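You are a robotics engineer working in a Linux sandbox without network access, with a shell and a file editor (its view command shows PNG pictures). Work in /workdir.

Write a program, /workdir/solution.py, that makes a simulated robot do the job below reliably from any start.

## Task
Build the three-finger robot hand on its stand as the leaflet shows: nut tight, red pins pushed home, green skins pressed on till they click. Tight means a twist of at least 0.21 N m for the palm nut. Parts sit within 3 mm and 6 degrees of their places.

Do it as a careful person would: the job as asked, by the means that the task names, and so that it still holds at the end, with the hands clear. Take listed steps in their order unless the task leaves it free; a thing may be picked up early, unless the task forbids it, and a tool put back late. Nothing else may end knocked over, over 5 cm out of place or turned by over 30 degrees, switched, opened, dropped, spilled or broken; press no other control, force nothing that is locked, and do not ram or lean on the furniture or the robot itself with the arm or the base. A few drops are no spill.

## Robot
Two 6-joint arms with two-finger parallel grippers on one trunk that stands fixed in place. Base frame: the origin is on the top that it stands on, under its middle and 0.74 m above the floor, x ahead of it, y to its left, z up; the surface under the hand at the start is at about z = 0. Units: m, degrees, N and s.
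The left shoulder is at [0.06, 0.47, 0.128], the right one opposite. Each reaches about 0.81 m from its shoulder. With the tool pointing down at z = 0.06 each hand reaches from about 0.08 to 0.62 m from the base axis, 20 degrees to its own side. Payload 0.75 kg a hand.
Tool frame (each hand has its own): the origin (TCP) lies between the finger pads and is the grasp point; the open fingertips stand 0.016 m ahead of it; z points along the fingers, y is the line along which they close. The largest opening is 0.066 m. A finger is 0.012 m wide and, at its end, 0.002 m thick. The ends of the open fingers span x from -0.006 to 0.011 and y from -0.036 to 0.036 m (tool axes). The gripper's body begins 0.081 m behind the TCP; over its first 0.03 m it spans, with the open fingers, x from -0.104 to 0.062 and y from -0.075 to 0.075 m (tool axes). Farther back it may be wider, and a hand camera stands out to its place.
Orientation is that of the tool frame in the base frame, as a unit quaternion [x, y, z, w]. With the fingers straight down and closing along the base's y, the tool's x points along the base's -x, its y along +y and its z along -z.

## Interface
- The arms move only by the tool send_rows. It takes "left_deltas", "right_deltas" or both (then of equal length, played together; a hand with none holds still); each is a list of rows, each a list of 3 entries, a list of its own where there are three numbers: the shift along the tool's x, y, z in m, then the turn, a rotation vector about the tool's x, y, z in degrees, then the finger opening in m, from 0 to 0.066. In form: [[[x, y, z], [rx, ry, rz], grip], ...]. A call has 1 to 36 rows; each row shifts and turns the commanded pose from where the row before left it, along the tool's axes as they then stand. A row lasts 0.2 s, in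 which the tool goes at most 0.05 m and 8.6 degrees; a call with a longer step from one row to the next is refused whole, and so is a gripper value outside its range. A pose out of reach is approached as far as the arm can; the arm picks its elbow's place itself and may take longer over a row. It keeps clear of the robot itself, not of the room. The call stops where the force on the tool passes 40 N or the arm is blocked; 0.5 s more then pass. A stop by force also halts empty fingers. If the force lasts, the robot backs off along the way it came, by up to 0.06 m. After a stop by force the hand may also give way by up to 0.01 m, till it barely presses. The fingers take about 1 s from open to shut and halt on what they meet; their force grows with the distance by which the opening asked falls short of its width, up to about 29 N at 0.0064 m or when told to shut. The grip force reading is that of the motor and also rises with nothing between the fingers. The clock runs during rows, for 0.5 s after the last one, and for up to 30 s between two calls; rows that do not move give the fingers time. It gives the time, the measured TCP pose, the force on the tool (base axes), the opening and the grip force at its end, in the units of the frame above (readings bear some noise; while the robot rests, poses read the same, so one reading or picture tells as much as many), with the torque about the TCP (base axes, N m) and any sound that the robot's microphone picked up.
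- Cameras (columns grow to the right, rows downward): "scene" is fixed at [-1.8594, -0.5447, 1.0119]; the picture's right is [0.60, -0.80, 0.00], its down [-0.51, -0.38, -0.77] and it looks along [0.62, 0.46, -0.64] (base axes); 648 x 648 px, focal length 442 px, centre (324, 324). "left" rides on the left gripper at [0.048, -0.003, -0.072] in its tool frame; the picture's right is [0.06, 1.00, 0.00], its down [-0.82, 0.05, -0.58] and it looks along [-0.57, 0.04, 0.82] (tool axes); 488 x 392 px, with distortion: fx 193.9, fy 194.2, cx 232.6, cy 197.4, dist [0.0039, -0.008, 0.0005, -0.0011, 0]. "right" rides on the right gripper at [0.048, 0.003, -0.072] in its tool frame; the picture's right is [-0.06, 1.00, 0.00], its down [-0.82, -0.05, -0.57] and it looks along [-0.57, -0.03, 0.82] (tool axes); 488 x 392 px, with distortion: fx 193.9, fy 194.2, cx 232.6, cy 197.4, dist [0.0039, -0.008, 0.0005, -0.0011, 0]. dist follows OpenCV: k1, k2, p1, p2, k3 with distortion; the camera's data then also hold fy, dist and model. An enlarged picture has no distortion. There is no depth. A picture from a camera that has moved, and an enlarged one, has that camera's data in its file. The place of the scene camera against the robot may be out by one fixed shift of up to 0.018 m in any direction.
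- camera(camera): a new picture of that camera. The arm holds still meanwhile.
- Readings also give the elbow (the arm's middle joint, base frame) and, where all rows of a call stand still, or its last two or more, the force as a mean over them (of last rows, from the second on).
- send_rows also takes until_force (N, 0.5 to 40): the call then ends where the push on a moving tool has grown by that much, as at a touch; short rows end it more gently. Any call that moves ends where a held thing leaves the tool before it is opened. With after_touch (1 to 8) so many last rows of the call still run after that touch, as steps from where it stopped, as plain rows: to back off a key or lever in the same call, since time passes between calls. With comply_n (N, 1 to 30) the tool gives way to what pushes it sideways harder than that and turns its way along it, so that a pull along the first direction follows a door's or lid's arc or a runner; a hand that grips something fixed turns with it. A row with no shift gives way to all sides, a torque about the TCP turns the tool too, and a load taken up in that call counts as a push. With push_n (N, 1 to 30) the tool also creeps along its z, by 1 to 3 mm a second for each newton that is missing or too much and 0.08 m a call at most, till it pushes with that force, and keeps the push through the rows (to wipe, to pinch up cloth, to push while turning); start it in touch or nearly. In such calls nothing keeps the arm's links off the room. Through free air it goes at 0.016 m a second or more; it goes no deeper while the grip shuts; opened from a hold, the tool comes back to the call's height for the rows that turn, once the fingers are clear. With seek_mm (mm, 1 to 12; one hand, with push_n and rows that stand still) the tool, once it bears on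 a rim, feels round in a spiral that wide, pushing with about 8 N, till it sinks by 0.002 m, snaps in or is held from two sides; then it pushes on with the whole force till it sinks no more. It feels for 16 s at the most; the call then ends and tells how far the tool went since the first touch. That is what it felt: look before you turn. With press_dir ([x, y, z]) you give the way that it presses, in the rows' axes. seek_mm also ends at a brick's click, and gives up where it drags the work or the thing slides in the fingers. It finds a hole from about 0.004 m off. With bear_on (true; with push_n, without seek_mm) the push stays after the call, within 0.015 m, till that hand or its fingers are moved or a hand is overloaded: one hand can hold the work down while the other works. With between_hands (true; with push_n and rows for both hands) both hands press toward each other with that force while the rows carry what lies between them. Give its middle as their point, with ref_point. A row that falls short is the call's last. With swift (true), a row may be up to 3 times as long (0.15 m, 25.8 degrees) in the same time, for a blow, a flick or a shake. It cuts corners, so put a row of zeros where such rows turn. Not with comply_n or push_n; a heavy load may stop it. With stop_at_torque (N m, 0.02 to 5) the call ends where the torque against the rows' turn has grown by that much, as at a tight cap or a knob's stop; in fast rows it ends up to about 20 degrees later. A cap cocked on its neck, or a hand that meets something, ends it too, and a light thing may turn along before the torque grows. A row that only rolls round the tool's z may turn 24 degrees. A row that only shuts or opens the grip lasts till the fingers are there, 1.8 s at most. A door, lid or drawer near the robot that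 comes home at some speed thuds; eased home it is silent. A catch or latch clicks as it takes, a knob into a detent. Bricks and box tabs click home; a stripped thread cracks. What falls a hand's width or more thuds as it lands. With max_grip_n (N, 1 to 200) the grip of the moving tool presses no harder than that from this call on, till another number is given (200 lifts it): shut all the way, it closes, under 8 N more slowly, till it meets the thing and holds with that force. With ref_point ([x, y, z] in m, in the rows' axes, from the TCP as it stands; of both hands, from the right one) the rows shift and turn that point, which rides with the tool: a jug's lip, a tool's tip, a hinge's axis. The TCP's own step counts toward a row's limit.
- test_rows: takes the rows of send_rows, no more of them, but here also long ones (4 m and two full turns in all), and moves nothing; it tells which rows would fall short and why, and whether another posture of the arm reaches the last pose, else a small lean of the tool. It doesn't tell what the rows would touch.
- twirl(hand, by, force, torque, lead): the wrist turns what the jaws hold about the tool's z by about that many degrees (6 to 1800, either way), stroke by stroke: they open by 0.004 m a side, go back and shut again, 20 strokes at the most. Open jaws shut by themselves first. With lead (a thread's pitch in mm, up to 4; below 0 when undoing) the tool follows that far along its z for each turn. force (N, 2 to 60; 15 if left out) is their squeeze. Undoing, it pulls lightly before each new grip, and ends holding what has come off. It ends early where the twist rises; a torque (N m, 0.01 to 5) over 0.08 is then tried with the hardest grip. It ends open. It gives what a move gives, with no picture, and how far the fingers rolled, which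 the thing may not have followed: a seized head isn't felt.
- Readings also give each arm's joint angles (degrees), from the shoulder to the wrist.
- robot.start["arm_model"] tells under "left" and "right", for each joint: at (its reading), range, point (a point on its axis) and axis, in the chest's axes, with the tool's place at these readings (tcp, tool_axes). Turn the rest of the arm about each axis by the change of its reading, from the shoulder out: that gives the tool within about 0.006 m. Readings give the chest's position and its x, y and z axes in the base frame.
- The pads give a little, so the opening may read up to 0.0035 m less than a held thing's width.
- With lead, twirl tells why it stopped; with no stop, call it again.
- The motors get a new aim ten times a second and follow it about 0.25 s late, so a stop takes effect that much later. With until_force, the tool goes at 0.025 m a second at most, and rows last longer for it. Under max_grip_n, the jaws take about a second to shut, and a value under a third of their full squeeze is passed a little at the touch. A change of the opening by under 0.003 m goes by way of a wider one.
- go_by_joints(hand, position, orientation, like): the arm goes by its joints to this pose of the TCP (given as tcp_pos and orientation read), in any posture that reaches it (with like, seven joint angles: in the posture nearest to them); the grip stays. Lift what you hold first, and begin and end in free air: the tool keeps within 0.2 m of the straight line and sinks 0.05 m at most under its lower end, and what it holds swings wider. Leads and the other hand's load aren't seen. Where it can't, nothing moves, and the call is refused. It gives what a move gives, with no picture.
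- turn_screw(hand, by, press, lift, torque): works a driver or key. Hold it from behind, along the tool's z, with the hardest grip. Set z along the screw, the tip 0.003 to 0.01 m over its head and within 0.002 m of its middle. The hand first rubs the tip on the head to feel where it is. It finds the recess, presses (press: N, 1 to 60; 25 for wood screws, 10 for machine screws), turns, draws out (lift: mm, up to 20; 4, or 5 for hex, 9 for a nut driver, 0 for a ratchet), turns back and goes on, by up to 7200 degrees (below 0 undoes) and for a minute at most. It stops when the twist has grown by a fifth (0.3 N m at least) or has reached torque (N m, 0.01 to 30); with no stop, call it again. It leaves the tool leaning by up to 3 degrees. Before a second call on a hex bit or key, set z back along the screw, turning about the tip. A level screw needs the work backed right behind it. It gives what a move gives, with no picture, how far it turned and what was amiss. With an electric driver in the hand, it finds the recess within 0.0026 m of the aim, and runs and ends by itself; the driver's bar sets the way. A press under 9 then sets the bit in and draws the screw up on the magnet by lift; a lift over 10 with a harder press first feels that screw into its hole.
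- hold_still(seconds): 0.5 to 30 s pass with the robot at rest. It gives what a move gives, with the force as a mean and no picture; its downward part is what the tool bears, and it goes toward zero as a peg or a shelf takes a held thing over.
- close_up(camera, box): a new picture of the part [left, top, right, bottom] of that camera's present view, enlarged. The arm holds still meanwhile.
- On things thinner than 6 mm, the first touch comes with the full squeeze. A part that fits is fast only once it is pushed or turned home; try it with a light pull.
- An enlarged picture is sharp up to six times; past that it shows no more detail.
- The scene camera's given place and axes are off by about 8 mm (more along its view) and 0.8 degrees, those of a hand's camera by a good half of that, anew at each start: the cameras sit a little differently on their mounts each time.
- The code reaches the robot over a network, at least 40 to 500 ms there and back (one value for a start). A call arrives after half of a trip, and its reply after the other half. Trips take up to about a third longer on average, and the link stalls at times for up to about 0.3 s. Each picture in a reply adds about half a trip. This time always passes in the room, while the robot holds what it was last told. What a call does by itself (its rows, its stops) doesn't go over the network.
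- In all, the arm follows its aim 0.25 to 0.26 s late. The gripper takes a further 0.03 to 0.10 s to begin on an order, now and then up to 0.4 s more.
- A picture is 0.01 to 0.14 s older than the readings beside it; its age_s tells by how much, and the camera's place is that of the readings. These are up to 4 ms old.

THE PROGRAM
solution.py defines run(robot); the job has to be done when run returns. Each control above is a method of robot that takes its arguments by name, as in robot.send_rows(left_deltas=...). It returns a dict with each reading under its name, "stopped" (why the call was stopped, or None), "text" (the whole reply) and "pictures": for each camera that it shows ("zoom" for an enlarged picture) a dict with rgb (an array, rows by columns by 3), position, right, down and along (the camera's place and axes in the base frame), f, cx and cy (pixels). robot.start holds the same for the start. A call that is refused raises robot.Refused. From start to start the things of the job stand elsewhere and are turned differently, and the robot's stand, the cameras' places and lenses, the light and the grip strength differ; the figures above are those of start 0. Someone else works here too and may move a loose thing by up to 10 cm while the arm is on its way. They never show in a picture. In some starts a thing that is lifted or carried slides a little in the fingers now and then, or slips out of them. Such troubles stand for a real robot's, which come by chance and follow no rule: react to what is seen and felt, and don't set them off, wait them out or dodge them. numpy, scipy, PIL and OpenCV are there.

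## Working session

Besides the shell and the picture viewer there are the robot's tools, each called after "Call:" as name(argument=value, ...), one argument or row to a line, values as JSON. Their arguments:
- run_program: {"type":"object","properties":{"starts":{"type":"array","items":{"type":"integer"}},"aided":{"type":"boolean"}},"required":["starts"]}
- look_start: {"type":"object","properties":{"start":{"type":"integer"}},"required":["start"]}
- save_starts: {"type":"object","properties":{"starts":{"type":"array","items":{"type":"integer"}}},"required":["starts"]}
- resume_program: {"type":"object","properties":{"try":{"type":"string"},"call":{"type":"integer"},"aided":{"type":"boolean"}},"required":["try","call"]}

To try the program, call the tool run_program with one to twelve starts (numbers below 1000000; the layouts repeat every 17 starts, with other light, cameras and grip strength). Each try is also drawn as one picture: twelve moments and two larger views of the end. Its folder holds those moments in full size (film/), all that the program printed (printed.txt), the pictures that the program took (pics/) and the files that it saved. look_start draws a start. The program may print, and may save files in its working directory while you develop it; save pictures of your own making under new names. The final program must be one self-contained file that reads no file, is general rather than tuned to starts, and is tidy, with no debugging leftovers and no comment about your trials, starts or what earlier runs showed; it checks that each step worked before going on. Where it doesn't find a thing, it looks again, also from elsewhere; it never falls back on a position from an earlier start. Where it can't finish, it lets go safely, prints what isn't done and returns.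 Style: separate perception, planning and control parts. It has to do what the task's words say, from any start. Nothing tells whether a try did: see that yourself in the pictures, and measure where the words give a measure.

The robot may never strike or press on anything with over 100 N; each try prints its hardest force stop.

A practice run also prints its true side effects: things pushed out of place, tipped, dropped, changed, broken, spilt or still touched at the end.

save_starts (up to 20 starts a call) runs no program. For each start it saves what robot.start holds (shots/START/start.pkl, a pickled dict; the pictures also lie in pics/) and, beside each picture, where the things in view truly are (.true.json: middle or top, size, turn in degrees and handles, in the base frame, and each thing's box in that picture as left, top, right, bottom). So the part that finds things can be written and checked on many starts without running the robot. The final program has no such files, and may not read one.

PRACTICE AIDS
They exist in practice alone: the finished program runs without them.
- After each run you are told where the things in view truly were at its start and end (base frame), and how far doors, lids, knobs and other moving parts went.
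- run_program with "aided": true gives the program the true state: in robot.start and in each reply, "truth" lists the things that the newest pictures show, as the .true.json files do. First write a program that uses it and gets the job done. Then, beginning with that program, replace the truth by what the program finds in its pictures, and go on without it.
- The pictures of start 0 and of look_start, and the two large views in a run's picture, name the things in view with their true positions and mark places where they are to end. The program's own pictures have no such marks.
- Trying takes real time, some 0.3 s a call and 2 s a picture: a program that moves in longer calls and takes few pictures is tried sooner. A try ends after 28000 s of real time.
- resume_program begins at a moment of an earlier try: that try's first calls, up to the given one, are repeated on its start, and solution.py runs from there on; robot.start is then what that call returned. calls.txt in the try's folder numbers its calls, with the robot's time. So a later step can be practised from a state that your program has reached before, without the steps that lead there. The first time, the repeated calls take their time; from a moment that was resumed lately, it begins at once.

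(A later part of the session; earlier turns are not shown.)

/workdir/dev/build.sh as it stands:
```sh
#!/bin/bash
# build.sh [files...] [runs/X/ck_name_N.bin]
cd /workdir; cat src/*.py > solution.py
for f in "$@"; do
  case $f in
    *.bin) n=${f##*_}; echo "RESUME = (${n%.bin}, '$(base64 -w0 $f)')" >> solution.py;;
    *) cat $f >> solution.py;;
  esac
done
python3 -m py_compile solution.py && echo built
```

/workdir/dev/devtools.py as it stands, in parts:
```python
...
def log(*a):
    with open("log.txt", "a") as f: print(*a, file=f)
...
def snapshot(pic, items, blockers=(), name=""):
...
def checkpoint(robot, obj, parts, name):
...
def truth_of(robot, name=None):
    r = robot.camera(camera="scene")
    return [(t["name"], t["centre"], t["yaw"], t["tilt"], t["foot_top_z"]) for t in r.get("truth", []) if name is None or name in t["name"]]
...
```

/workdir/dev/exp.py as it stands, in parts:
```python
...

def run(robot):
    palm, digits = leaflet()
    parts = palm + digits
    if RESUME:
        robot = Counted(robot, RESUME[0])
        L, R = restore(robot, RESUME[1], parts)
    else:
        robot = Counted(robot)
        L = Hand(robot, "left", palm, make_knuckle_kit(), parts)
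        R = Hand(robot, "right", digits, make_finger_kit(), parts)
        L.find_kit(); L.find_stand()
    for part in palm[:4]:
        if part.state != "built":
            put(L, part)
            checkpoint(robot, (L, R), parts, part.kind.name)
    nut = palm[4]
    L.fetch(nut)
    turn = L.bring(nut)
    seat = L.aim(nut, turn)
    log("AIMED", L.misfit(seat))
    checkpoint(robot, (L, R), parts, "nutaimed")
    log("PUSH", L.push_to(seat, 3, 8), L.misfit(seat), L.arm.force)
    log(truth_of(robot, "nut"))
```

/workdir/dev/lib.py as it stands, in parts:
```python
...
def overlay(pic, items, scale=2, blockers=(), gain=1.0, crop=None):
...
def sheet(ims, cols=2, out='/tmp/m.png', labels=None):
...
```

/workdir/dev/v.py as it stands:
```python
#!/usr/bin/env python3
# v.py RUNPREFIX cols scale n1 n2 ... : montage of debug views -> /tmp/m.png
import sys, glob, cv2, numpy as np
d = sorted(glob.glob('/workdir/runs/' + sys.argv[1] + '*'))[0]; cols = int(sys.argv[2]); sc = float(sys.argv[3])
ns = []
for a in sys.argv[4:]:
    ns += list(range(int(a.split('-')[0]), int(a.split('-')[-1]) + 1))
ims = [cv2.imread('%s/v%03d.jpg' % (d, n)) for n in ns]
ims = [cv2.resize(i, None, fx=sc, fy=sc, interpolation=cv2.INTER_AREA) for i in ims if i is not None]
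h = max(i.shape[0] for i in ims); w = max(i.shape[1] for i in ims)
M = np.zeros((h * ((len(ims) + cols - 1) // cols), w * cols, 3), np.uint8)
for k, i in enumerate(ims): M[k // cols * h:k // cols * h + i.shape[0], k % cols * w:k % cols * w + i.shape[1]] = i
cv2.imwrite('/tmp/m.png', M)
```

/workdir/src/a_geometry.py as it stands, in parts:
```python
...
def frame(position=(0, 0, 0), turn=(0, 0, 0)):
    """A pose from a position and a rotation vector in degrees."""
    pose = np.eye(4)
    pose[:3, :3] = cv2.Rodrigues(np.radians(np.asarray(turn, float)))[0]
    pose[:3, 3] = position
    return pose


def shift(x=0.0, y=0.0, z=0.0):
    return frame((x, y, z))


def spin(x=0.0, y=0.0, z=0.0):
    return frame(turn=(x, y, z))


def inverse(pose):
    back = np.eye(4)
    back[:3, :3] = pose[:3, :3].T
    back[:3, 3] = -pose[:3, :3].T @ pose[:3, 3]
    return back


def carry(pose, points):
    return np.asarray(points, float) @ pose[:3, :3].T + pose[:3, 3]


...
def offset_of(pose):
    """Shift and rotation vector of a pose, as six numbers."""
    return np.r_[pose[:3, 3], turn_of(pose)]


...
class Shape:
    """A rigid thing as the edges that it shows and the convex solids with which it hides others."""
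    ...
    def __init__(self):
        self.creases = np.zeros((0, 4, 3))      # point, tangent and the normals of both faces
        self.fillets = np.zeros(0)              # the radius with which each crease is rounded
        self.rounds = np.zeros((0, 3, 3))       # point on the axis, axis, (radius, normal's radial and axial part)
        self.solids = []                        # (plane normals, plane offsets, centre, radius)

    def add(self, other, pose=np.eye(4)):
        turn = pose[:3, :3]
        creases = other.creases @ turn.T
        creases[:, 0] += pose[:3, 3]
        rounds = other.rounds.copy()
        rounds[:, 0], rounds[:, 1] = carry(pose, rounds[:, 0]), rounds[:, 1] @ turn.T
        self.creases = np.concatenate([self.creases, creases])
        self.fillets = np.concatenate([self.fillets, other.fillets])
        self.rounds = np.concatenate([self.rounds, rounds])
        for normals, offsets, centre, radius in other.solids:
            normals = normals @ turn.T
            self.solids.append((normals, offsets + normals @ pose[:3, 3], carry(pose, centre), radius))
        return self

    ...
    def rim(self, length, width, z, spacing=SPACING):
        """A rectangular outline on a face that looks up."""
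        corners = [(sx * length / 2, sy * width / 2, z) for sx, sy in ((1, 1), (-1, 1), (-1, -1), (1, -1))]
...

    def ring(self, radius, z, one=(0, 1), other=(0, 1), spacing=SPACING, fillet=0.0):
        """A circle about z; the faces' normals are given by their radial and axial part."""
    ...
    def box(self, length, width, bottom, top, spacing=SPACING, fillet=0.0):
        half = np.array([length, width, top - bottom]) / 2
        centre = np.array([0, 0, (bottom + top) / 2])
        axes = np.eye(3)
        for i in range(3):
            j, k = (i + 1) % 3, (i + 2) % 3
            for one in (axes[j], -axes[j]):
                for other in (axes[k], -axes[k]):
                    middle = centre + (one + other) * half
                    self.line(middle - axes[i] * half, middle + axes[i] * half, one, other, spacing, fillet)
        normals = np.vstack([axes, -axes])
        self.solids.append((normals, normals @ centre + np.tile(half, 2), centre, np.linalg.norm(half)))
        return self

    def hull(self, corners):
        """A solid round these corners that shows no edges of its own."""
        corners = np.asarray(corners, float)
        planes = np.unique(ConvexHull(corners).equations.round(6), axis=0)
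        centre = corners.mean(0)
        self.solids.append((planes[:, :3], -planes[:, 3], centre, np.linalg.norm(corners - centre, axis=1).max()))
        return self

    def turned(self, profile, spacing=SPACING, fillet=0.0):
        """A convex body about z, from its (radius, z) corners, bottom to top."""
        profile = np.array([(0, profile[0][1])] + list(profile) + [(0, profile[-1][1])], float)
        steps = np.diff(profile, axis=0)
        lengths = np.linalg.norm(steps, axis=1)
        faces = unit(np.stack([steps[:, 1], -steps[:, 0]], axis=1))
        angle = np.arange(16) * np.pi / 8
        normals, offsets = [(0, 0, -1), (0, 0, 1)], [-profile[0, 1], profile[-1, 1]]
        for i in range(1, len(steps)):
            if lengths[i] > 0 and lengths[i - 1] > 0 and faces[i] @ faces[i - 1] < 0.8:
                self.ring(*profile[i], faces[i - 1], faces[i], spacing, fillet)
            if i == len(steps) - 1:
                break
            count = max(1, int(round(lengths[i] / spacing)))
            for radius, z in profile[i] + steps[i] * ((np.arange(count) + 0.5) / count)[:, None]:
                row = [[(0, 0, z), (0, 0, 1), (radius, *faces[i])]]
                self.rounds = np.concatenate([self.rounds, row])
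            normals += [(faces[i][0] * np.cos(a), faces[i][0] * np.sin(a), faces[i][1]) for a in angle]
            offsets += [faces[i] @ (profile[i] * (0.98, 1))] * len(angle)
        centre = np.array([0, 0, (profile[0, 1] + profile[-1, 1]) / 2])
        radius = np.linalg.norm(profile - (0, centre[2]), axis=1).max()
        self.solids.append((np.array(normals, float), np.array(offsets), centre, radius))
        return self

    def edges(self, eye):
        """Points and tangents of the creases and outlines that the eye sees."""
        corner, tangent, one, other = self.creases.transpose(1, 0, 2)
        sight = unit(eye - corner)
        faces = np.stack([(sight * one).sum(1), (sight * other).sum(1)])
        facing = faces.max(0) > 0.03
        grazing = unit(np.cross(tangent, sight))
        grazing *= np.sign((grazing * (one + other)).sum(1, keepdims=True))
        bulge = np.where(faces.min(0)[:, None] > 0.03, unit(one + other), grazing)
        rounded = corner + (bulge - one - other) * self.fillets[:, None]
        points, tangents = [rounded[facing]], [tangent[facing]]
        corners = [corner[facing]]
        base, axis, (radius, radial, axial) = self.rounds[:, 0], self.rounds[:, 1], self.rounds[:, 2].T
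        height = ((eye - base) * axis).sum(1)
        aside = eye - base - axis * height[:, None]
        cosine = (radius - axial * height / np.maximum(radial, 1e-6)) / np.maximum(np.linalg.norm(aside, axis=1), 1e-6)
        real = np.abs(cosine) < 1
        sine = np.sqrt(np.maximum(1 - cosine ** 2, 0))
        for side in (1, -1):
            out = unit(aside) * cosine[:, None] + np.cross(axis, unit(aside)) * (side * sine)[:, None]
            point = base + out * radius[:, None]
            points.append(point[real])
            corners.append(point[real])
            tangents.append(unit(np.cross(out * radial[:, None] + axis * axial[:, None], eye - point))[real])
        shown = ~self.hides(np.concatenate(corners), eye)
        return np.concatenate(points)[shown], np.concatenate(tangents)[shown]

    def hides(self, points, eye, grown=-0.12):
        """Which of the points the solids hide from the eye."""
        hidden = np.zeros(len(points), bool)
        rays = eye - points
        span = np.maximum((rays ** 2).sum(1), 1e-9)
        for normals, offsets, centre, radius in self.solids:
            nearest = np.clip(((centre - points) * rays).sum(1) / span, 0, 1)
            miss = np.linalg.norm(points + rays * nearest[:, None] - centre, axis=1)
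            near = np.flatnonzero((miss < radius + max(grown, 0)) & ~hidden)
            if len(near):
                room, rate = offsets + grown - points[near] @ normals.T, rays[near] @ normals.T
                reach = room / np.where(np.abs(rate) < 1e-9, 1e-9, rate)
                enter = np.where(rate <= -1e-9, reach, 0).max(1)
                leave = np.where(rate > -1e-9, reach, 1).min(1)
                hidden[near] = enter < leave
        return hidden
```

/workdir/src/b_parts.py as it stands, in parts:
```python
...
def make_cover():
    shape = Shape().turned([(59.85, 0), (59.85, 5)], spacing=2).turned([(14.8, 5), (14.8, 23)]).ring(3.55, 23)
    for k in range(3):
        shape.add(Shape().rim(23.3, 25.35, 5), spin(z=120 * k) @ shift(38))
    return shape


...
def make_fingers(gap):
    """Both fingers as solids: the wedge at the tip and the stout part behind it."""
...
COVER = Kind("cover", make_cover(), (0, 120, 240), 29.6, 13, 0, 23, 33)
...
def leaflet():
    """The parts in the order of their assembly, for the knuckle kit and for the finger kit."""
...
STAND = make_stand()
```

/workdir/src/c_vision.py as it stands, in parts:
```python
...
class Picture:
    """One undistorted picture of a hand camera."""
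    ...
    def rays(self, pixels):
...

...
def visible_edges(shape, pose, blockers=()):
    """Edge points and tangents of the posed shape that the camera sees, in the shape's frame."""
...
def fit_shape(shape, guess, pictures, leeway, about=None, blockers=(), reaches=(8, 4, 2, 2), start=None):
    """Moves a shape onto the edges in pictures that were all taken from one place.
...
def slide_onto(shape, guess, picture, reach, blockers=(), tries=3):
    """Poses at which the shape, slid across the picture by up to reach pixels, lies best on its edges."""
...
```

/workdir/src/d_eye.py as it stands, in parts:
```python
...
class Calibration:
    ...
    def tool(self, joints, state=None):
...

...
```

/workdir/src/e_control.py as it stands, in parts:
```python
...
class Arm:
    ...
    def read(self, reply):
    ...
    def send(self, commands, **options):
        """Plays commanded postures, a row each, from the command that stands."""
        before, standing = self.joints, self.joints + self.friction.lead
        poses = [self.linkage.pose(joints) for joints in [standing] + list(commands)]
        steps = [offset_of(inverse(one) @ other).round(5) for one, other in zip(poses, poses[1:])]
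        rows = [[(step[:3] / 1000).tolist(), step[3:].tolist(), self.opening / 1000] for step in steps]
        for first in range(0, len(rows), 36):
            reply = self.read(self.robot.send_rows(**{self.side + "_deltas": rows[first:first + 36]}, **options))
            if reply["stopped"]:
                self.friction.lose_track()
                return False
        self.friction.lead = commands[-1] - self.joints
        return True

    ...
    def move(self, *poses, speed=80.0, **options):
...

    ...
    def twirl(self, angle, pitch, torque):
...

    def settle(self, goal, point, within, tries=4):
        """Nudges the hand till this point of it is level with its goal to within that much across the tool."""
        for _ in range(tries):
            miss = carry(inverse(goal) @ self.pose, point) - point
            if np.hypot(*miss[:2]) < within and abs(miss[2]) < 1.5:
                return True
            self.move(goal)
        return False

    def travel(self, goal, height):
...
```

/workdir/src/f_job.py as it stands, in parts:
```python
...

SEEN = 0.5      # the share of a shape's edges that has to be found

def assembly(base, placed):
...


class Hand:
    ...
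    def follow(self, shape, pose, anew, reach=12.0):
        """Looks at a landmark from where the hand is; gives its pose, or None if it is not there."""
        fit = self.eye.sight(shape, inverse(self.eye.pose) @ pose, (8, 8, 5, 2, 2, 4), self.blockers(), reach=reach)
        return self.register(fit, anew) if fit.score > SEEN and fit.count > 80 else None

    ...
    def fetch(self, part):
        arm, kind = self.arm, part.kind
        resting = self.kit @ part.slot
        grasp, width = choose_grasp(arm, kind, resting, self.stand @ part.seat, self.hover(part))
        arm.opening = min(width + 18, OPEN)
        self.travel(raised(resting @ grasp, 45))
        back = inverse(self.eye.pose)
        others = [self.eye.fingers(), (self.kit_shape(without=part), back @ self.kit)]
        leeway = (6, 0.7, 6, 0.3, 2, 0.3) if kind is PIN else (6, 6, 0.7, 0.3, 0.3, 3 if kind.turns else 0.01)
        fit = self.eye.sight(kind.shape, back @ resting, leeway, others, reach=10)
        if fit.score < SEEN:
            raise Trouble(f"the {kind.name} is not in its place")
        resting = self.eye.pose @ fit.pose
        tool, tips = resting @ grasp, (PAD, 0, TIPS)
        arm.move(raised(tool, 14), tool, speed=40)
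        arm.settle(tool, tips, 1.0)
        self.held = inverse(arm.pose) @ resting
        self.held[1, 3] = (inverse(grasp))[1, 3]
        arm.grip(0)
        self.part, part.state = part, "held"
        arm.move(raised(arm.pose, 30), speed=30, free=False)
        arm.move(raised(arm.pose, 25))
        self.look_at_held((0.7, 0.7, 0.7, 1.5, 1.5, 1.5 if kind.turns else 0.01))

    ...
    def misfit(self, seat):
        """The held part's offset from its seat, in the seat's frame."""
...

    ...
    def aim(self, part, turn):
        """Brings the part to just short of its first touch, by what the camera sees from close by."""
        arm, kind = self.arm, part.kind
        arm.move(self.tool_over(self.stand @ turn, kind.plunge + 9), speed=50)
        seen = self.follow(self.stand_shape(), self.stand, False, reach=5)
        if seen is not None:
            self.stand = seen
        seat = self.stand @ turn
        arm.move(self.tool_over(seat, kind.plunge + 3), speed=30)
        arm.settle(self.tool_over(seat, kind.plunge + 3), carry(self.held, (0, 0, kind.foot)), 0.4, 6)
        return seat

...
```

```bash
cd /workdir && grep -v "^    t" runs/015_start1/log.txt | cut -c1-150 | sed 's/ sd .*//' | tail -42; python3 dev/v.py 015_start1 3 0.6 27-35
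```

```text
  sight v011 x6.0 score 0.90 n 198 off [-0.18  1.51  0.65  1.84  0.14  0.19]
INSPECT [-0.18  1.51  0.65  1.84  0.14  0.19]
CHECKPOINT knuckle 34
PART knuckle
  sight v012 x6.0 score 0.87 n 237 off [-2.57  0.12  0.61 -0.3   0.15  0.09]
  sight v013 x4.7 score 0.78 n 224 off [-0.12  0.93 -0.03  0.19 -0.07  0.02]
HELD [   2.73    0.12   43.15 -127.19  127.14   -0.32]
  sight v014 x2.0 score 0.89 n 494 off [-0.67  1.62 -1.02 -0.03  0.17 -0.03]
  sight v015 x4.7 score 0.80 n 224 off [-0.    0.14 -0.03  0.27  0.01 -0.01]
  sight v016 x1.8 score 0.89 n 438 off [ 0.26 -0.06  0.55 -0.14  0.09  0.13]
AIMED [ 1.03 -0.96 18.56 -0.27 -0.28 -0.09]
ENTER True [ 0.77 -0.83  0.07 -1.45 -1.04 -0.09] [ 1.4 -8.2  3.4]
PRESS True [ 0.62 -0.56  0.35 -0.2  -0.44 -0.27] [-1.7 10.9  2.5]
  sight v017 x1.9 score 0.87 n 752 off [ 0.1  -0.17 -0.1  -0.16 -0.06 -0.06]
  sight v018 x5.9 score 0.92 n 207 off [ 0.1   0.29  0.67 -0.05 -0.01 -0.41]
INSPECT [ 0.1   0.29  0.67 -0.05 -0.01 -0.41]
CHECKPOINT knuckle 62
PART knuckle
  sight v019 x4.6 score 0.82 n 185 off [-3.02  0.01 -0.17 -0.07  0.13  0.31]
  sight v020 x4.0 score 0.83 n 185 off [ 0.29 -0.12  0.35 -0.6  -0.15 -0.27]
HELD [  12.56   -0.12   41.41    0.39 -160.12   -0.65]
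  sight v021 x2.0 score 0.84 n 535 off [-0.69 -0.64  0.63  0.33 -0.13 -0.23]
  sight v022 x4.0 score 0.84 n 185 off [ 0.07 -0.23 -0.22 -0.38  0.2  -0.12]
  sight v023 x1.6 score 0.84 n 496 off [ 0.05 -0.08 -0.13 -0.12  0.11 -0.07]
AIMED [-0.03 -0.18 13.47 -0.25  0.11  0.11]
ENTER True [-0.31  0.06  1.37 -0.24  0.11  0.16] [ 1.1 -1.7  4.7]
PRESS True [ 1.    0.36  0.01 -0.1  -0.44  0.27] [ 2.1 -4.9 14.8]
  sight v024 x1.9 score 0.78 n 836 off [-0.23 -0.3  -0.09 -0.01  0.2   0.12]
  sight v025 x6.0 score 0.75 n 124 off [ 0.85  0.09 -0.03  0.01 -0.62  0.05]
INSPECT [ 0.85  0.09 -0.03  0.01 -0.62  0.05]
CHECKPOINT knuckle 87
PART cover
  sight v026 x2.2 score 0.87 n 484 off [ 1.36  0.93  0.15 -0.13  0.01  0.19]
  sight v027 x1.8 score 0.85 n 453 off [ 0.1   0.05  0.53 -0.04  0.08 -0.1 ]
HELD [   5.29    0.05   28.68   -0.49 -170.03   -0.4 ]
  sight v028 x2.7 score 0.67 n 74 off [-1.29  0.97 -4.79  0.99  1.69 -0.56]
  search v029 score 0.42 n 438 [ 60.97 -11.52  -5.34   0.62  -3.61   0.86] 1.2s
  search v030 score 0.52 n 489 [56.86 -5.93  2.68  1.38  0.78 -4.21] 0.8s
  sight v031 x3.1 score 0.20 n 32 off [-0.36 -4.03 -0.09 -0.05  0.08  0.83]
  search v032 score 0.26 n 443 [-33.7   -9.96  -8.94   0.65  -1.9  -44.2 ] 1.4s
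  search v033 score 0.38 n 276 [121.58  20.2    7.81  -1.67   1.11  16.36] 1.0s
  search v034 score 0.32 n 635 [116.11 110.51 -16.69  -0.69   0.92 -46.  ] 1.1s[ WARN:0@0.030] global loadsave.cpp:275 findDecoder imread_('/workdir/runs/015_start1/v035.jpg'): can't open/read file: check file path/integrity
```

View /tmp/m.png

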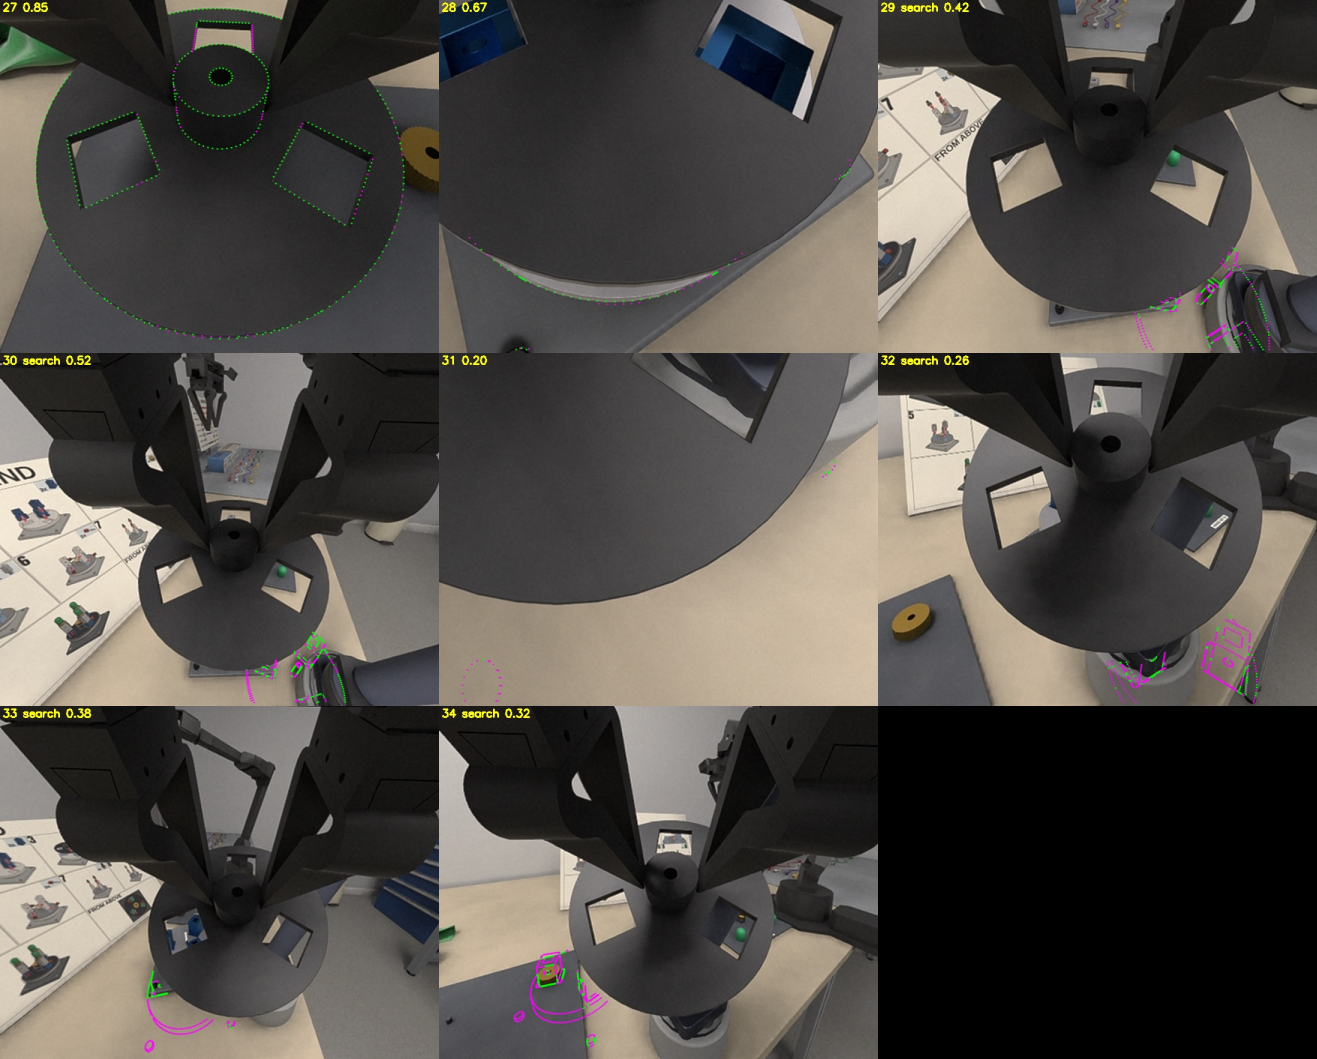

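```bash
cd /workdir && grep -n "" runs/015_start1/log.txt | sed -n '/sight v016/,/PRESS/p' | cut -c1-220 | sed 's/ sd .*//'; for s in 0 1 2 3; do grep -E "^(AIMED|ENTER|PRESS|INSPECT)" runs/015_start$s/log.txt | cut -c1-100; done
```

```text
56:  sight v016 x1.8 score 0.89 n 438 off [ 0.26 -0.06  0.55 -0.14  0.09  0.13]
57:    t107 l rows 5 at [128.94 -28.55  98.63] lead [-0.06  0.23  0.13  0.12 -0.26  0.11] F [-0.1  1.2 -2.8] gap 21.6   
58:    t108 l rows 4 at [128.84 -29.05  98.13] lead [-0.06  0.3  -0.07  0.07  0.13  0.01] F [ 0.5 -3.9 -0.8] gap 21.6   
59:    t110 l rows 4 at [128.64 -29.25  98.95] lead [-0.03  0.23  0.2  -0.08 -0.15  0.07] F [ 0.5 -7.   0.3] gap 21.6   
60:    t111 l rows 4 at [129.14 -29.46  98.95] lead [ 0.01  0.26  0.15 -0.05 -0.02  0.21] F [ 0.9 -2.7 -1.9] gap 21.6   
61:    t113 l rows 4 at [129.05 -27.67  96.53] lead [ 0.01  0.35 -0.48  0.01  0.26 -0.17] F [-0.9  1.4 -3. ] gap 21.6   
62:    t114 l rows 4 at [129.15 -28.95  98.33] lead [-0.02  0.32 -0.08  0.07  0.12  0.41] F [ 1.  -2.9 -1.6] gap 21.6   
63:    t116 l rows 4 at [129.13 -29.84 101.45] lead [ 0.01  0.27  0.61 -0.05 -0.5   0.11] F [-2.8  9.6 -4.3] gap 21.6   
64:AIMED [ 1.03 -0.96 18.56 -0.27 -0.28 -0.09]
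65:    t119 l rows 12 at [129.47 -29.78  93.25] lead [ 0.04  1.66  0.5  -0.04 -0.25  0.24] F [-0.7 -1.3  7.3] gap 21.6   
66:    t125 l rows 3 at [129.25 -28.53  82.88] lead [0. 0. 0. 0. 0. 0.] F [ 1.4 -8.2  3.4] gap 21.6 {'push_n': 10, 'seek_mm': 3, 'press_dir': [-0.01882292117712974, 0.012264687830080966, 0.9997476057019322]} stopped in r
67:ENTER True [ 0.77 -0.83  0.07 -1.45 -1.04 -0.09] [ 1.4 -8.2  3.4]
68:    t126 l rows 5 at [129.   -29.22  83.25] lead [ 0.02  1.38 -0.27  0.01  0.15  0.33] F [-1.7 10.9  2.5] gap 21.6   
69:PRESS True [ 0.62 -0.56  0.35 -0.2  -0.44 -0.27] [-1.7 10.9  2.5]
AIMED [ 0.77 -0.55 11.47 -0.18 -0.04  0.  ]
ENTER True [-0.41  0.95 -0.51  0.83  0.41 -0.07] [-0.1  3.   2.4]
PRESS True [-0.09  0.64 -0.35  0.15 -0.04 -0.14] [-3.  11.7 -0.2]
INSPECT [-0.21  1.15  0.37  1.21  0.2  -0.3 ]
AIMED [ 1.27 -0.28 12.78  0.1  -0.17 -0.04]
ENTER True [ 0.2  -0.16  0.52 -0.48 -1.19 -0.01] [ 1.7 -6.6  6.8]
PRESS True [ 0.51 -0.54  0.75 -0.26 -0.53 -0.02] [-2.2 12.4  2.3]
INSPECT [-0.01 -0.2   0.32 -0.6  -0.19  0.01]
AIMED [ 0.12 -0.05 11.63 -0.08  0.05 -0.14]
ENTER True [ 0.15  0.17  3.65  0.15 -0.06 -0.02] [ 0.5 -2.5  3.8]
PRESS True [-0.01  0.02  0.55  0.15 -0.06 -0.  ] [-0.4  0.9 11.3]
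INSPECT [-0.18  1.51  0.65  1.84  0.14  0.19]
AIMED [ 1.03 -0.96 18.56 -0.27 -0.28 -0.09]
ENTER True [ 0.77 -0.83  0.07 -1.45 -1.04 -0.09] [ 1.4 -8.2  3.4]
PRESS True [ 0.62 -0.56  0.35 -0.2  -0.44 -0.27] [-1.7 10.9  2.5]
INSPECT [ 0.1   0.29  0.67 -0.05 -0.01 -0.41]
AIMED [-0.03 -0.18 13.47 -0.25  0.11  0.11]
ENTER True [-0.31  0.06  1.37 -0.24  0.11  0.16] [ 1.1 -1.7  4.7]
PRESS True [ 1.    0.36  0.01 -0.1  -0.44  0.27] [ 2.1 -4.9 14.8]
INSPECT [ 0.85  0.09 -0.03  0.01 -0.62  0.05]
AIMED [-0.26 -0.46 12.41 -0.28  0.08  0.13]
ENTER True [-0.12 -0.19  2.5  -0.12  0.02  0.05] [ 1.5 -2.6  3.5]
PRESS True [ 0.11  0.76  0.   -0.02  0.08 -0.03] [-0.2 -2.2 14.7]
INSPECT [ 0.12  1.07  0.34  1.52 -0.04  0.49]
AIMED [ 0.09 -0.23 13.35 -0.01 -0.01  0.17]
ENTER True [ 0.43 -1.12  0.3   0.17 -0.37 -0.03] [-1.   4.8 -0.9]
PRESS True [ 0.45 -1.47  0.03 -0.45 -0.28 -0.05] [ 0.6 -6.5 17. ]
INSPECT [-0.47  0.64  1.05  0.03  0.39 -0.14]
AIMED [-0.26  0.85 13.28  0.08  0.16  0.09]
ENTER True [ 2.45 -0.59  0.09  0.42 -2.65 -0.13] [ 1.  -0.9  4.2]
PRESS True [ 1.66 -0.85  0.54  0.07 -0.68 -0.05] [-4.6 12.8  1.6]
INSPECT [ 0.85  0.05 -0.02  0.46 -1.02  0.35]
AIMED [ 0.14 -0.23 13.16  0.01  0.08 -0.06]
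ENTER True [ 0.63 -0.67  0.27 -0.21 -0.33  0.01] [ 0.5 -1.3  3.9]
PRESS True [ 0.76 -0.72  0.28 -0.46 -0.27  0.09] [ 2.3 -6.3 14.3]
INSPECT [ 0.15 -0.8   0.06 -1.12 -0.16  0.49]
AIMED [-0.13  0.23 12.57 -0.09 -0.03 -0.16]
ENTER True [-0.44  0.49  2.14  0.06  0.17 -0.06] [-1.   0.4  3.2]
PRESS True [ 0.27  0.45  0.24  0.13 -0.07 -0.06] [ 0.8 -1.9 17.4]
INSPECT [-0.25  0.13  0.09  0.2   0.43 -0.24]
AIMED [ 0.32 -0.13 11.89 -0.14  0.02  0.02]
ENTER True [-0.79 -0.48  2.67  0.05 -0.16  0.15] [ 0.8 -6.4  2.7]
PRESS True [-0.32  0.26  0.46  0.19 -0.23  0.  ] [-0.1 -1.5  5.3]
INSPECT [-0.54  0.13  0.31  0.63  0.78  0.17]
```

```bash
cd /workdir && python3 - <<'EOF'
def sub(p, a, b, n=1):
    s=open(p).read(); assert s.count(a)>=1, (p, a); s=s.replace(a,b) if n==0 else s.replace(a,b,n); open(p,'w').write(s)
g='src/a_geometry.py'
sub(g,'''        self.solids = []                        # (plane normals, plane offsets, centre, radius)
''','''        self.solids = []                        # (plane normals, plane offsets, centre, radius, windows)
''')
sub(g,'''        for normals, offsets, centre, radius in other.solids:
            normals = normals @ turn.T
            self.solids.append((normals, offsets + normals @ pose[:3, 3], carry(pose, centre), radius))
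''','''        for normals, offsets, centre, radius, windows in other.solids:
            normals, windows = normals @ turn.T, [(back @ inverse(pose), half) for back, half in windows]
            self.solids.append((normals, offsets + normals @ pose[:3, 3], carry(pose, centre), radius, windows))
''')
sub(g,"centre, np.linalg.norm(half)))","centre, np.linalg.norm(half), []))")
sub(g,"np.linalg.norm(corners - centre, axis=1).max()))","np.linalg.norm(corners - centre, axis=1).max(), []))")
sub(g,"np.array(offsets), centre, radius))","np.array(offsets), centre, radius, []))")
sub(g,'''    def edges(self, eye):''','''    def window(self, pose, length, width, bottom, top):
        """A rectangular opening right through the solid that was added last."""
        self.solids[-1][4].append((inverse(pose), np.array([length, width]) / 2))
        return self.add(Shape().rim(length, width, bottom).rim(length, width, top), pose)

    def edges(self, eye):''')
sub(g,"for normals, offsets, centre, radius in self.solids:","for normals, offsets, centre, radius, windows in self.solids:")
sub(g,'''                hidden[near] = enter < leave
''','''                hidden[near] = enter < leave
                for back, half in windows:
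                    ends = carry(back, points[near] + rays[near] * np.clip([enter, leave], 0, 1)[..., None])
                    hidden[near] &= (np.abs(ends[..., :2]) > half - grown).any(axis=(0, 2))
''')
b='src/b_parts.py'
sub(b,'''    shape = Shape().turned([(59.85, 0), (59.85, 5)], spacing=2).turned([(14.8, 5), (14.8, 23)]).ring(3.55, 23)
    for k in range(3):
        shape.add(Shape().rim(23.3, 25.35, 5), spin(z=120 * k) @ shift(38))
    return shape
''','''    shape = Shape().turned([(59.85, 0), (59.85, 5)], spacing=2)
    for k in range(3):
        shape.window(spin(z=120 * k) @ shift(38), 23.3, 25.35, 0, 5)
    return shape.turned([(14.8, 5), (14.8, 23)]).ring(3.55, 23)
''')
e='src/e_control.py'
sub(e,'''        before, standing = self.joints, self.joints + self.friction.lead
        poses = [self.linkage.pose(joints) for joints in [standing] + list(commands)]
        steps = [offset_of(inverse(one) @ other).round(5) for one, other in zip(poses, poses[1:])]
''','''        poses = [self.linkage.pose(joints) for joints in [self.joints + self.friction.lead] + list(commands)]
        steps = []
        for one, other in zip(poses, poses[1:]):
            step = offset_of(inverse(one) @ other)
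            count = int(max(np.linalg.norm(step[:3]) / 45, np.linalg.norm(step[3:]) / 8)) + 1
            stops = [frame(share * step[:3], share * step[3:]) for share in np.linspace(0, 1, count + 1)]
            steps += [offset_of(inverse(last) @ stop).round(5) for last, stop in zip(stops, stops[1:])]
''')
sub(e,'''    def settle(self, goal, point, within, tries=4):
        """Nudges the hand till this point of it is level with its goal to within that much across the tool."""
        for _ in range(tries):
            miss = carry(inverse(goal) @ self.pose, point) - point
            if np.hypot(*miss[:2]) < within and abs(miss[2]) < 1.5:
                return True
            self.move(goal)
        return False
''','''    def settle(self, goal, point, axis, within):
        """Nudges the hand till this point of it lies that near the line through its goal, asking less each time."""
        for slack in np.linspace(1, 3, 9):
            miss = carry(self.pose, point) - carry(goal, point)
            if np.linalg.norm(np.cross(miss, axis)) < within * slack and abs(miss @ axis) < 1.2 * slack:
                break
            self.move(goal)
''')
j='src/f_job.py'
sub(j,"arm.settle(tool, tips, 1.0)","arm.settle(tool, tips, (0, 0, 1), 1.0)")
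sub(j,"carry(self.held, (0, 0, kind.foot)), 0.4, 6)","carry(self.held, (0, 0, kind.foot)), seat[:3, 2], 0.4)")
sub(j,"fit.count > 80","fit.count > 60")
sub(j,"SEEN = 0.5 ","SEEN = 0.58")
EOF
cat > /tmp/t.py <<'EOF'
exec(open('/workdir/dev/lib.py').read())
import pickle
ims=[]
for run,n in (('015_start1',28),('015_start2',28),('015_start3',28)):
    import glob
    rgb, f, centre, shape, pose, leeway, blockers, k, fitted, cam = pickle.load(open('/workdir/runs/%s/s%03d.pkl'%(run,n),'rb'))
    pic = Picture(dict(rgb=rgb, f=f, cx=centre[0] + 0.5, cy=centre[1] + 0.5))
    palm,_=leaflet()
    sh=assembly(STAND,[(p.kind.shape,p.seat) for p in palm[:3]])
    bl=[(make_fingers(29.6),blockers[0][1]),(COVER.shape,blockers[1][1])]
    pts=carry(pose, visible_edges(sh,pose,bl)[0])
    fits=[fit_shape(sh,pose,[pic],leeway,blockers=bl,reaches=(9,6,4,2,2),start=s) for s in slide_onto(sh,pose,pic,40,bl)]
    fit=max(fits,key=lambda f:f.score); print(len(pts),fit.score,fit.count,offset_of(inverse(pose)@fit.pose))
    ims.append(overlay(pic,[(sh,fit.pose),bl[1]],1.3,bl[:1]))
sheet(ims,2)
EOF
python3 /tmp/t.py
```

```text
246 0.87035537 164 [ 0.59 -0.53  0.21 -0.34 -0.37 -0.  ]Traceback (most recent call last):
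  File "/tmp/t.py", line 11, in <module>
    pts=carry(pose, visible_edges(sh,pose,bl)[0])
                    ~~~~~~~~~~~~~^^^^^^^^^^^^
  File "src", line 420, in visible_edges
  File "src", line 35, in inverse
TypeError: list indices must be integers or slices, not tuple
```

View /tmp/m.png

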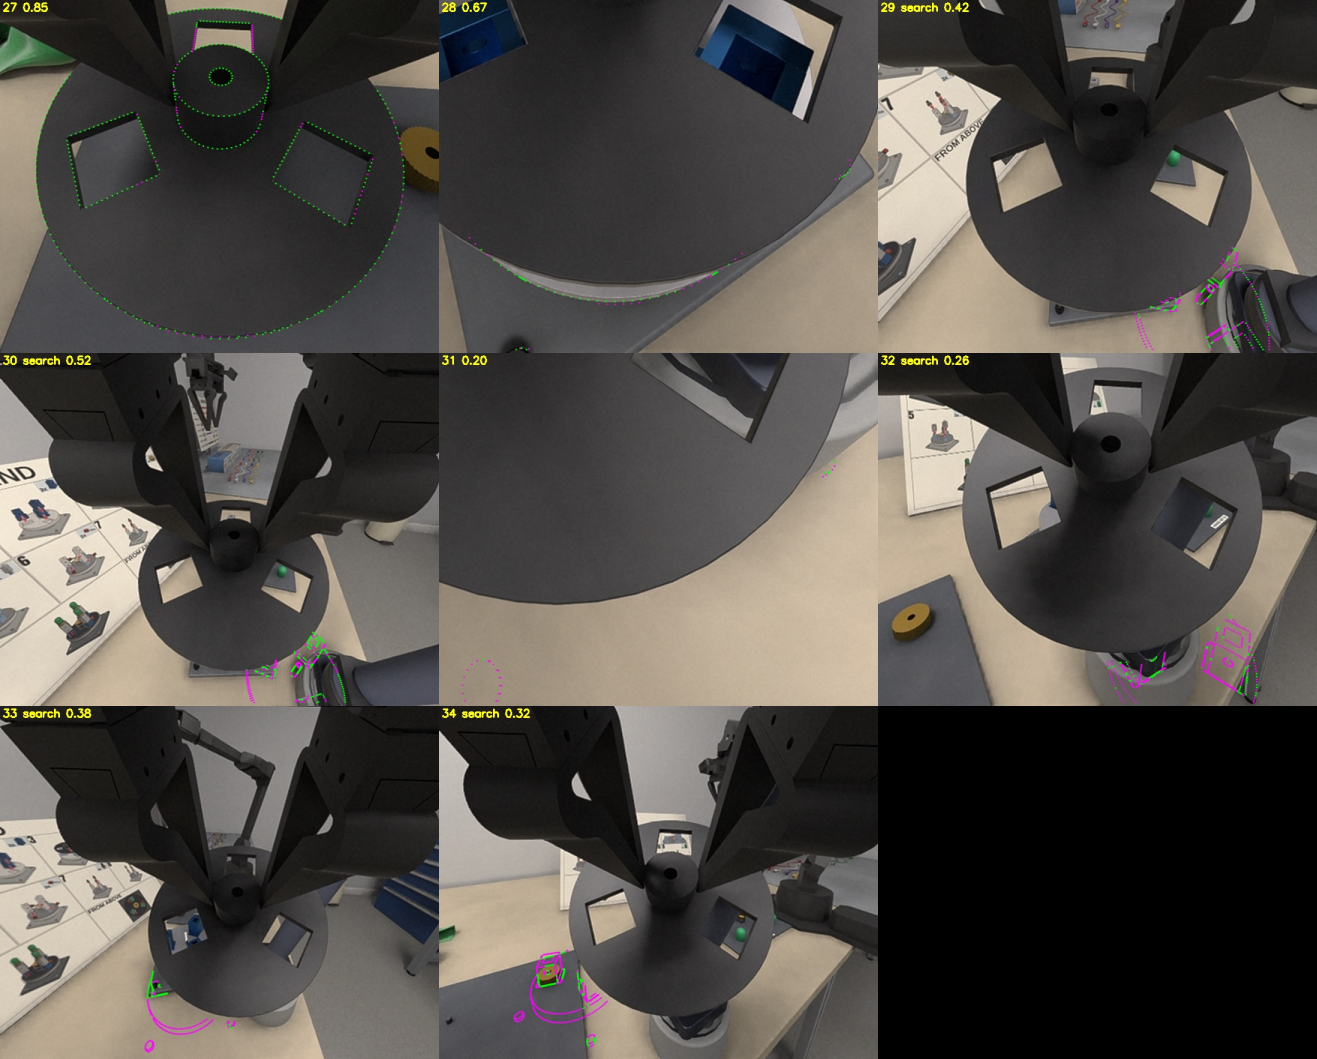

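```bash
cd /workdir && python3 - <<'EOF'
s=open('dev/exp.py').read()
s=s.replace("def run(robot):","def main(robot):")
s+='''    checkpoint(robot, (L, R), parts, "nutpushed")
    L.arm.move(L.arm.pose, free=False)
    for i in range(4):
        r = L.arm.twirl(720, 1.0, 0.3)
        log("TWIRLED", L.misfit(seat), L.arm.gap, L.arm.joints, truth_of(robot, "nut"))
        snapshot(Picture(robot.camera(camera="left")["pictures"]["left"]), [], name="wide")
        if r["stopped"]: break
'''
open('dev/exp.py','w').write(s)
open('dev/devtools.py','a').write('''
def run(robot):
    import traceback
    try:
        main(robot)
    except Exception as e:
        log(traceback.format_exc())
        print("EXC", repr(e)[:150])
''')
EOF
dev/build.sh dev/devtools.py dev/exp.py
```

```text
built
```

Call:
run_program(
  starts=[1,2],
  aided=true,
)

```text
start 1: the program ran to its end; ended at 371 s after 146 calls; force stops 0; side effects: rh knob is still touched; picture: runs/016_start1/film.png
truly, at the start (base frame, m): palm stand middle [0.159, -0.057, 0.042], turned -75.0 degrees; palm cover middle [0.153, 0.257, 0.019], turned -94.0 degrees; knuckle middle [0.055, 0.292, 0.028], turned -94.0 degrees; finger link middle [0.225, -0.205, 0.042], turned -90.0 degrees; hinge pin middle [0.168, -0.205, 0.014], turned -90.0 degrees; knuckle middle [0.05, 0.227, 0.028], turned -94.0 degrees; finger link middle [0.224, -0.267, 0.042], turned -90.0 degrees; hinge pin middle [0.167, -0.267, 0.014], turned -90.0 degrees; knuckle middle [0.045, 0.161, 0.028], turned -94.0 degrees; finger link middle [0.224, -0.329, 0.042], turned -90.0 degrees; hinge pin middle [0.167, -0.329, 0.014], turned -90.0 degrees; palm nut middle [0.162, 0.15, 0.014], turned -94.0 degrees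; fingertip skin middle [0.069, -0.204, 0.02], turned -90.0 degrees; fingertip skin middle [0.068, -0.266, 0.02], turned -90.0 degrees; fingertip skin middle [0.068, -0.328, 0.02], turned -90.0 degrees; backdrop cloth middle [0.324, 0.408, 0.02], its own corners [[0.223, 0.483, 0.005], [0.269, 0.387, 0.001], [0.374, 0.317, 0.001], [0.364, 0.528, 0.001]], 28% lying open
truly, at the end (base frame, m): palm stand middle [0.159, -0.057, 0.042], turned -75.0 degrees; palm cover middle [0.159, -0.057, 0.062], turned 165.0 degrees; knuckle middle [0.196, -0.048, 0.061], turned -165.0 degrees; finger link middle [0.225, -0.205, 0.042], turned -90.0 degrees; hinge pin middle [0.168, -0.205, 0.014], turned -90.0 degrees; sensor core middle [0.113, -0.205, 0.026], turned -90.0 degrees; knuckle middle [0.132, -0.03, 0.061], turned -45.0 degrees; finger link middle [0.224, -0.267, 0.042], turned -90.0 degrees; hinge pin middle [0.167, -0.267, 0.014], turned -90.0 degrees; knuckle middle [0.149, -0.094, 0.061], turned -105.0 degrees; finger link middle [0.224, -0.329, 0.042], turned -90.0 degrees; hinge pin middle [0.167, -0.329, 0.014], turned -90.0 degrees; palm nut middle [0.159, -0.057, 0.085], turned 118.0 degrees; fingertip skin middle [0.069, -0.204, 0.02], turned -90.0 degrees; fingertip skin middle [0.068, -0.266, 0.02], turned -90.0 degrees; fingertip skin middle [0.068, -0.328, 0.02], turned -90.0 degrees

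start 2: the program ran to its end; ended at 319 s after 141 calls; force stops 0; side effects: none; picture: runs/016_start2/film.png
truly, at the start (base frame, m): palm stand middle [0.197, -0.037, 0.042], turned -67.0 degrees; palm cover middle [0.132, 0.238, 0.019], turned -94.0 degrees; knuckle middle [0.034, 0.273, 0.028], turned -94.0 degrees; finger link middle [0.225, -0.216, 0.042], turned -94.0 degrees; hinge pin middle [0.168, -0.212, 0.014], turned -94.0 degrees; knuckle middle [0.03, 0.207, 0.028], turned -94.0 degrees; finger link middle [0.22, -0.278, 0.042], turned -94.0 degrees; hinge pin middle [0.164, -0.274, 0.014], turned -94.0 degrees; knuckle middle [0.026, 0.141, 0.028], turned -94.0 degrees; finger link middle [0.216, -0.34, 0.042], turned -94.0 degrees; hinge pin middle [0.159, -0.336, 0.014], turned -94.0 degrees; backdrop cloth middle [0.324, 0.408, 0.02], its own corners [[0.223, 0.483, 0.005], [0.269, 0.387, 0.001], [0.374, 0.317, 0.001], [0.364, 0.528, 0.001]], 28% lying open; finger kit board middle [0.141, -0.272, 0.015], turned -94.0 degrees; robot hand leaflet middle [0.459, -0.072, 0.133], turned -88.0 degrees
truly, at the end (base frame, m): palm stand middle [0.197, -0.037, 0.042], turned -67.0 degrees; palm cover middle [0.198, -0.038, 0.062], turned 173.0 degrees; knuckle middle [0.233, -0.023, 0.061], turned -157.0 degrees; finger link middle [0.225, -0.216, 0.042], turned -94.0 degrees; hinge pin middle [0.168, -0.212, 0.014], turned -94.0 degrees; knuckle middle [0.167, -0.014, 0.061], turned -37.0 degrees; finger link middle [0.22, -0.278, 0.042], turned -94.0 degrees; hinge pin middle [0.164, -0.274, 0.014], turned -94.0 degrees; knuckle middle [0.193, -0.075, 0.061], turned -97.0 degrees; finger link middle [0.216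, -0.34, 0.042], turned -94.0 degrees; hinge pin middle [0.159, -0.336, 0.014], turned -94.0 degrees; palm nut middle [0.142, 0.13, 0.014], turned -94.0 degrees; knuckle kit board middle [0.092, 0.202, 0.008], turned -94.0 degrees; finger kit board middle [0.141, -0.272, 0.015], turned -94.0 degrees; backdrop cloth middle [0.324, 0.408, 0.02], its own corners [[0.223, 0.483, 0.005], [0.269, 0.387, 0.001], [0.374, 0.317, 0.001], [0.364, 0.528, 0.001]], 28% lying open; robot hand leaflet middle [0.459, -0.072, 0.133], turned -88.0 degrees
EXC Trouble('the nut is not in its place')
```

```bash
cd /workdir; for s in 1 2; do grep -v "^    t" runs/016_start$s/log.txt | sed -n '/PART cover/,$p' | sed 's/ sd .*//' | cut -c1-600 ; done
```

```text
PART cover
  sight v026 x2.2 score 0.81 n 641 off [ 1.58 -0.66  0.62  0.05  0.04 -0.67]
  sight v027 x1.8 score 0.85 n 578 off [ 0.32  0.04 -0.08 -0.26 -0.21 -0.08]
HELD [   5.6     0.04   29.63   -0.09 -170.21   -0.47]
  sight v028 x2.4 score 0.77 n 193 off [ 0.   -0.41  0.   -0.32 -0.25 -0.11]
  sight v029 x1.8 score 0.83 n 579 off [-0.08 -0.1   0.01  0.14 -0.04  0.19]
  sight v030 x1.9 score 0.84 n 240 off [ 0.5   0.29 -0.11  0.02  0.16 -0.01]
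AIMED [-0.53  0.17 35.23  0.05 -0.03 -0.08]
ENTER True [ 0.83  1.13 -0.35  0.43 -0.86  0.13] [0.2 1.4 3.2]
PRESS True [ 0.59  0.94 -0.55  0.09 -0.17  0.17] [-1.9 16.1  2.3]
  sight v031 x1.8 score 0.78 n 1000 off [-0.35  0.53  0.12  0.18  0.42  0.29]
  sight v032 x2.2 score 0.88 n 338 off [-0.    0.24 -0.01  0.06 -0.22 -0.17]
INSPECT [-0.    0.24 -0.01  0.06 -0.22 -0.17]
CHECKPOINT cover 118
  sight v033 x6.0 score 0.60 n 124 off [ 0.94 -0.17  0.38  0.03 -0.03 -0.  ]
  sight v034 x5.5 score 0.44 n 122 off [-0.28 -0.11  0.35  0.49  0.81  0.  ]
  sight v035 x2.0 score 0.79 n 759 off [ 0.57  1.09  0.01  0.29 -0.06  0.13]
  sight v036 x5.5 score 0.43 n 123 off [-0.13  0.25  0.03  0.57 -0.18 -0.  ]
  sight v037 x1.9 score 0.81 n 793 off [ 0.06 -0.4  -0.23 -0.04 -0.07 -0.12]
AIMED [-0.18 -0.26 11.45 -0.17 -0.06  0.03]
CHECKPOINT nutaimed 137
PUSH 5.549262383262732 [ 0.55  0.3   5.55 -0.06 -0.29  0.17] [  2.  -10.8  14.3]
[('palm nut', [0.159, -0.057, 0.086], -92.0, 0, [0.079, 0.093])]
CHECKPOINT nutpushed 139
  CALL 141 twirl {'hand': 'left', 'by': 720, 'lead': 1.0, 'torque': 0.3} None fingers rolled: 482.0 | strokes: 5
TWIRLED [  1.82  -0.13   2.74  -1.24  -1.17 129.73] 66.0 [  80.04   39.84   55.36   -1.67   84.3  -150.34] [('palm nut', [0.159, -0.057, 0.085], 151.0, 0, [0.078, 0.092])]
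  CALL 144 twirl {'hand': 'left', 'by': 720, 'lead': 1.0, 'torque': 0.3} the arm has no room for the strokes fingers rolled: 33.0 | strokes: 3 | stopped: the arm has no room for the strokes
TWIRLED [  1.88   0.66  -0.38  -1.25  -1.47 128.51] 28.5 [  80.03   39.81   56.01   -1.85   83.53 -151.54] [('palm nut', [0.159, -0.057, 0.085], 118.0, 0, [0.078, 0.092])]
PART cover
  sight v030 x1.9 score 0.92 n 484 off [-0.08 -1.29 -0.45  0.03  0.01 -1.09]
  sight v031 x1.7 score 0.86 n 403 off [-0.19 -0.02  0.16 -0.15  0.09 -0.01]
HELD [   6.33    0.15   29.39   85.79 -148.03   -7.38]
  sight v032 x2.0 score 0.76 n 99 off [-0.79 -0.08 -0.97  0.2   0.22 -0.33]
  sight v033 x1.7 score 0.86 n 400 off [-0.04 -0.19 -0.    0.01 -0.02 -0.06]
  sight v034 x2.1 score 0.88 n 117 off [ 0.26 -0.26  0.89 -0.16  0.11  0.49]
AIMED [-0.27  0.06 36.02 -0.02  0.23  0.08]
ENTER True [ 0.05  0.35 25.29 -0.17  0.16 -0.12] [ 1.4 -1.9  3.2]
PRESS True [ 0.7   0.13 -0.4   0.07 -0.19  0.01] [-0.1 -4.1 15.7]
  sight v035 x2.1 score 0.79 n 947 off [ 0.76 -1.34 -0.27 -0.69 -0.37  0.08]
  sight v036 x2.1 score 0.92 n 363 off [-0.04 -0.04  0.15  0.22  0.25 -0.31]
INSPECT [-0.04 -0.04  0.15  0.22  0.25 -0.31]
CHECKPOINT cover 139
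  sight v037 x5.9 score 0.54 n 123 off [ 3.17 -1.15  0.17  0.01  0.01  0.  ]
Traceback (most recent call last):
  File "solution.py", line 1289, in run
    main(robot)
    ~~~~^^^^^^^
  File "solution.py", line 1331, in main
    L.fetch(nut)
    ~~~~~~~^^^^^
  File "solution.py", line 1112, in fetch
    raise Trouble(f"the {kind.name} is not in its place")
<run_path>.Trouble: the nut is not in its place
```

```bash
cd /workdir && python3 dev/v.py 016_start1 3 0.6 33-39; tail -12 runs/016_start1/calls.txt; grep "^    t" runs/016_start1/log.txt | tail -4 | cut -c1-200
```

```text
135 272.2 s send_rows
136 273.7 s send_rows
137 275.2 s send_rows
138 277.5 s send_rows
139 277.7 s camera
140 279.3 s send_rows
141 343.4 s twirl
142 343.7 s camera
143 343.9 s camera
144 370.3 s twirl
145 370.5 s camera
146 370.8 s camera
    t274 l rows 4 at [153.65 -57.41 107.01] lead [ 0.03 -0.01 -0.03 -0.12 -0.27  0.02] F [ 0.7 -3.9  0.9] gap 29.3   
    t275 l rows 4 at [153.76 -58.21 105.72] lead [ 0.05  0.07 -0.43 -0.18  0.39  0.03] F [  1.8 -12.7   2.5] gap 29.3   
    t278 l rows 8 at [154.27 -58.84  99.82] lead [ 0.06  1.29  0.72 -0.18 -0.46 -0.1 ] F [  2.  -10.8  14.3] gap 29.3   
    t279 l rows 4 at [154.07 -58.74  99.82] lead [-0.02  0.04 -0.07  0.    0.03 -0.02] F [  2.1 -11.1   2.6] gap 29.3   
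```

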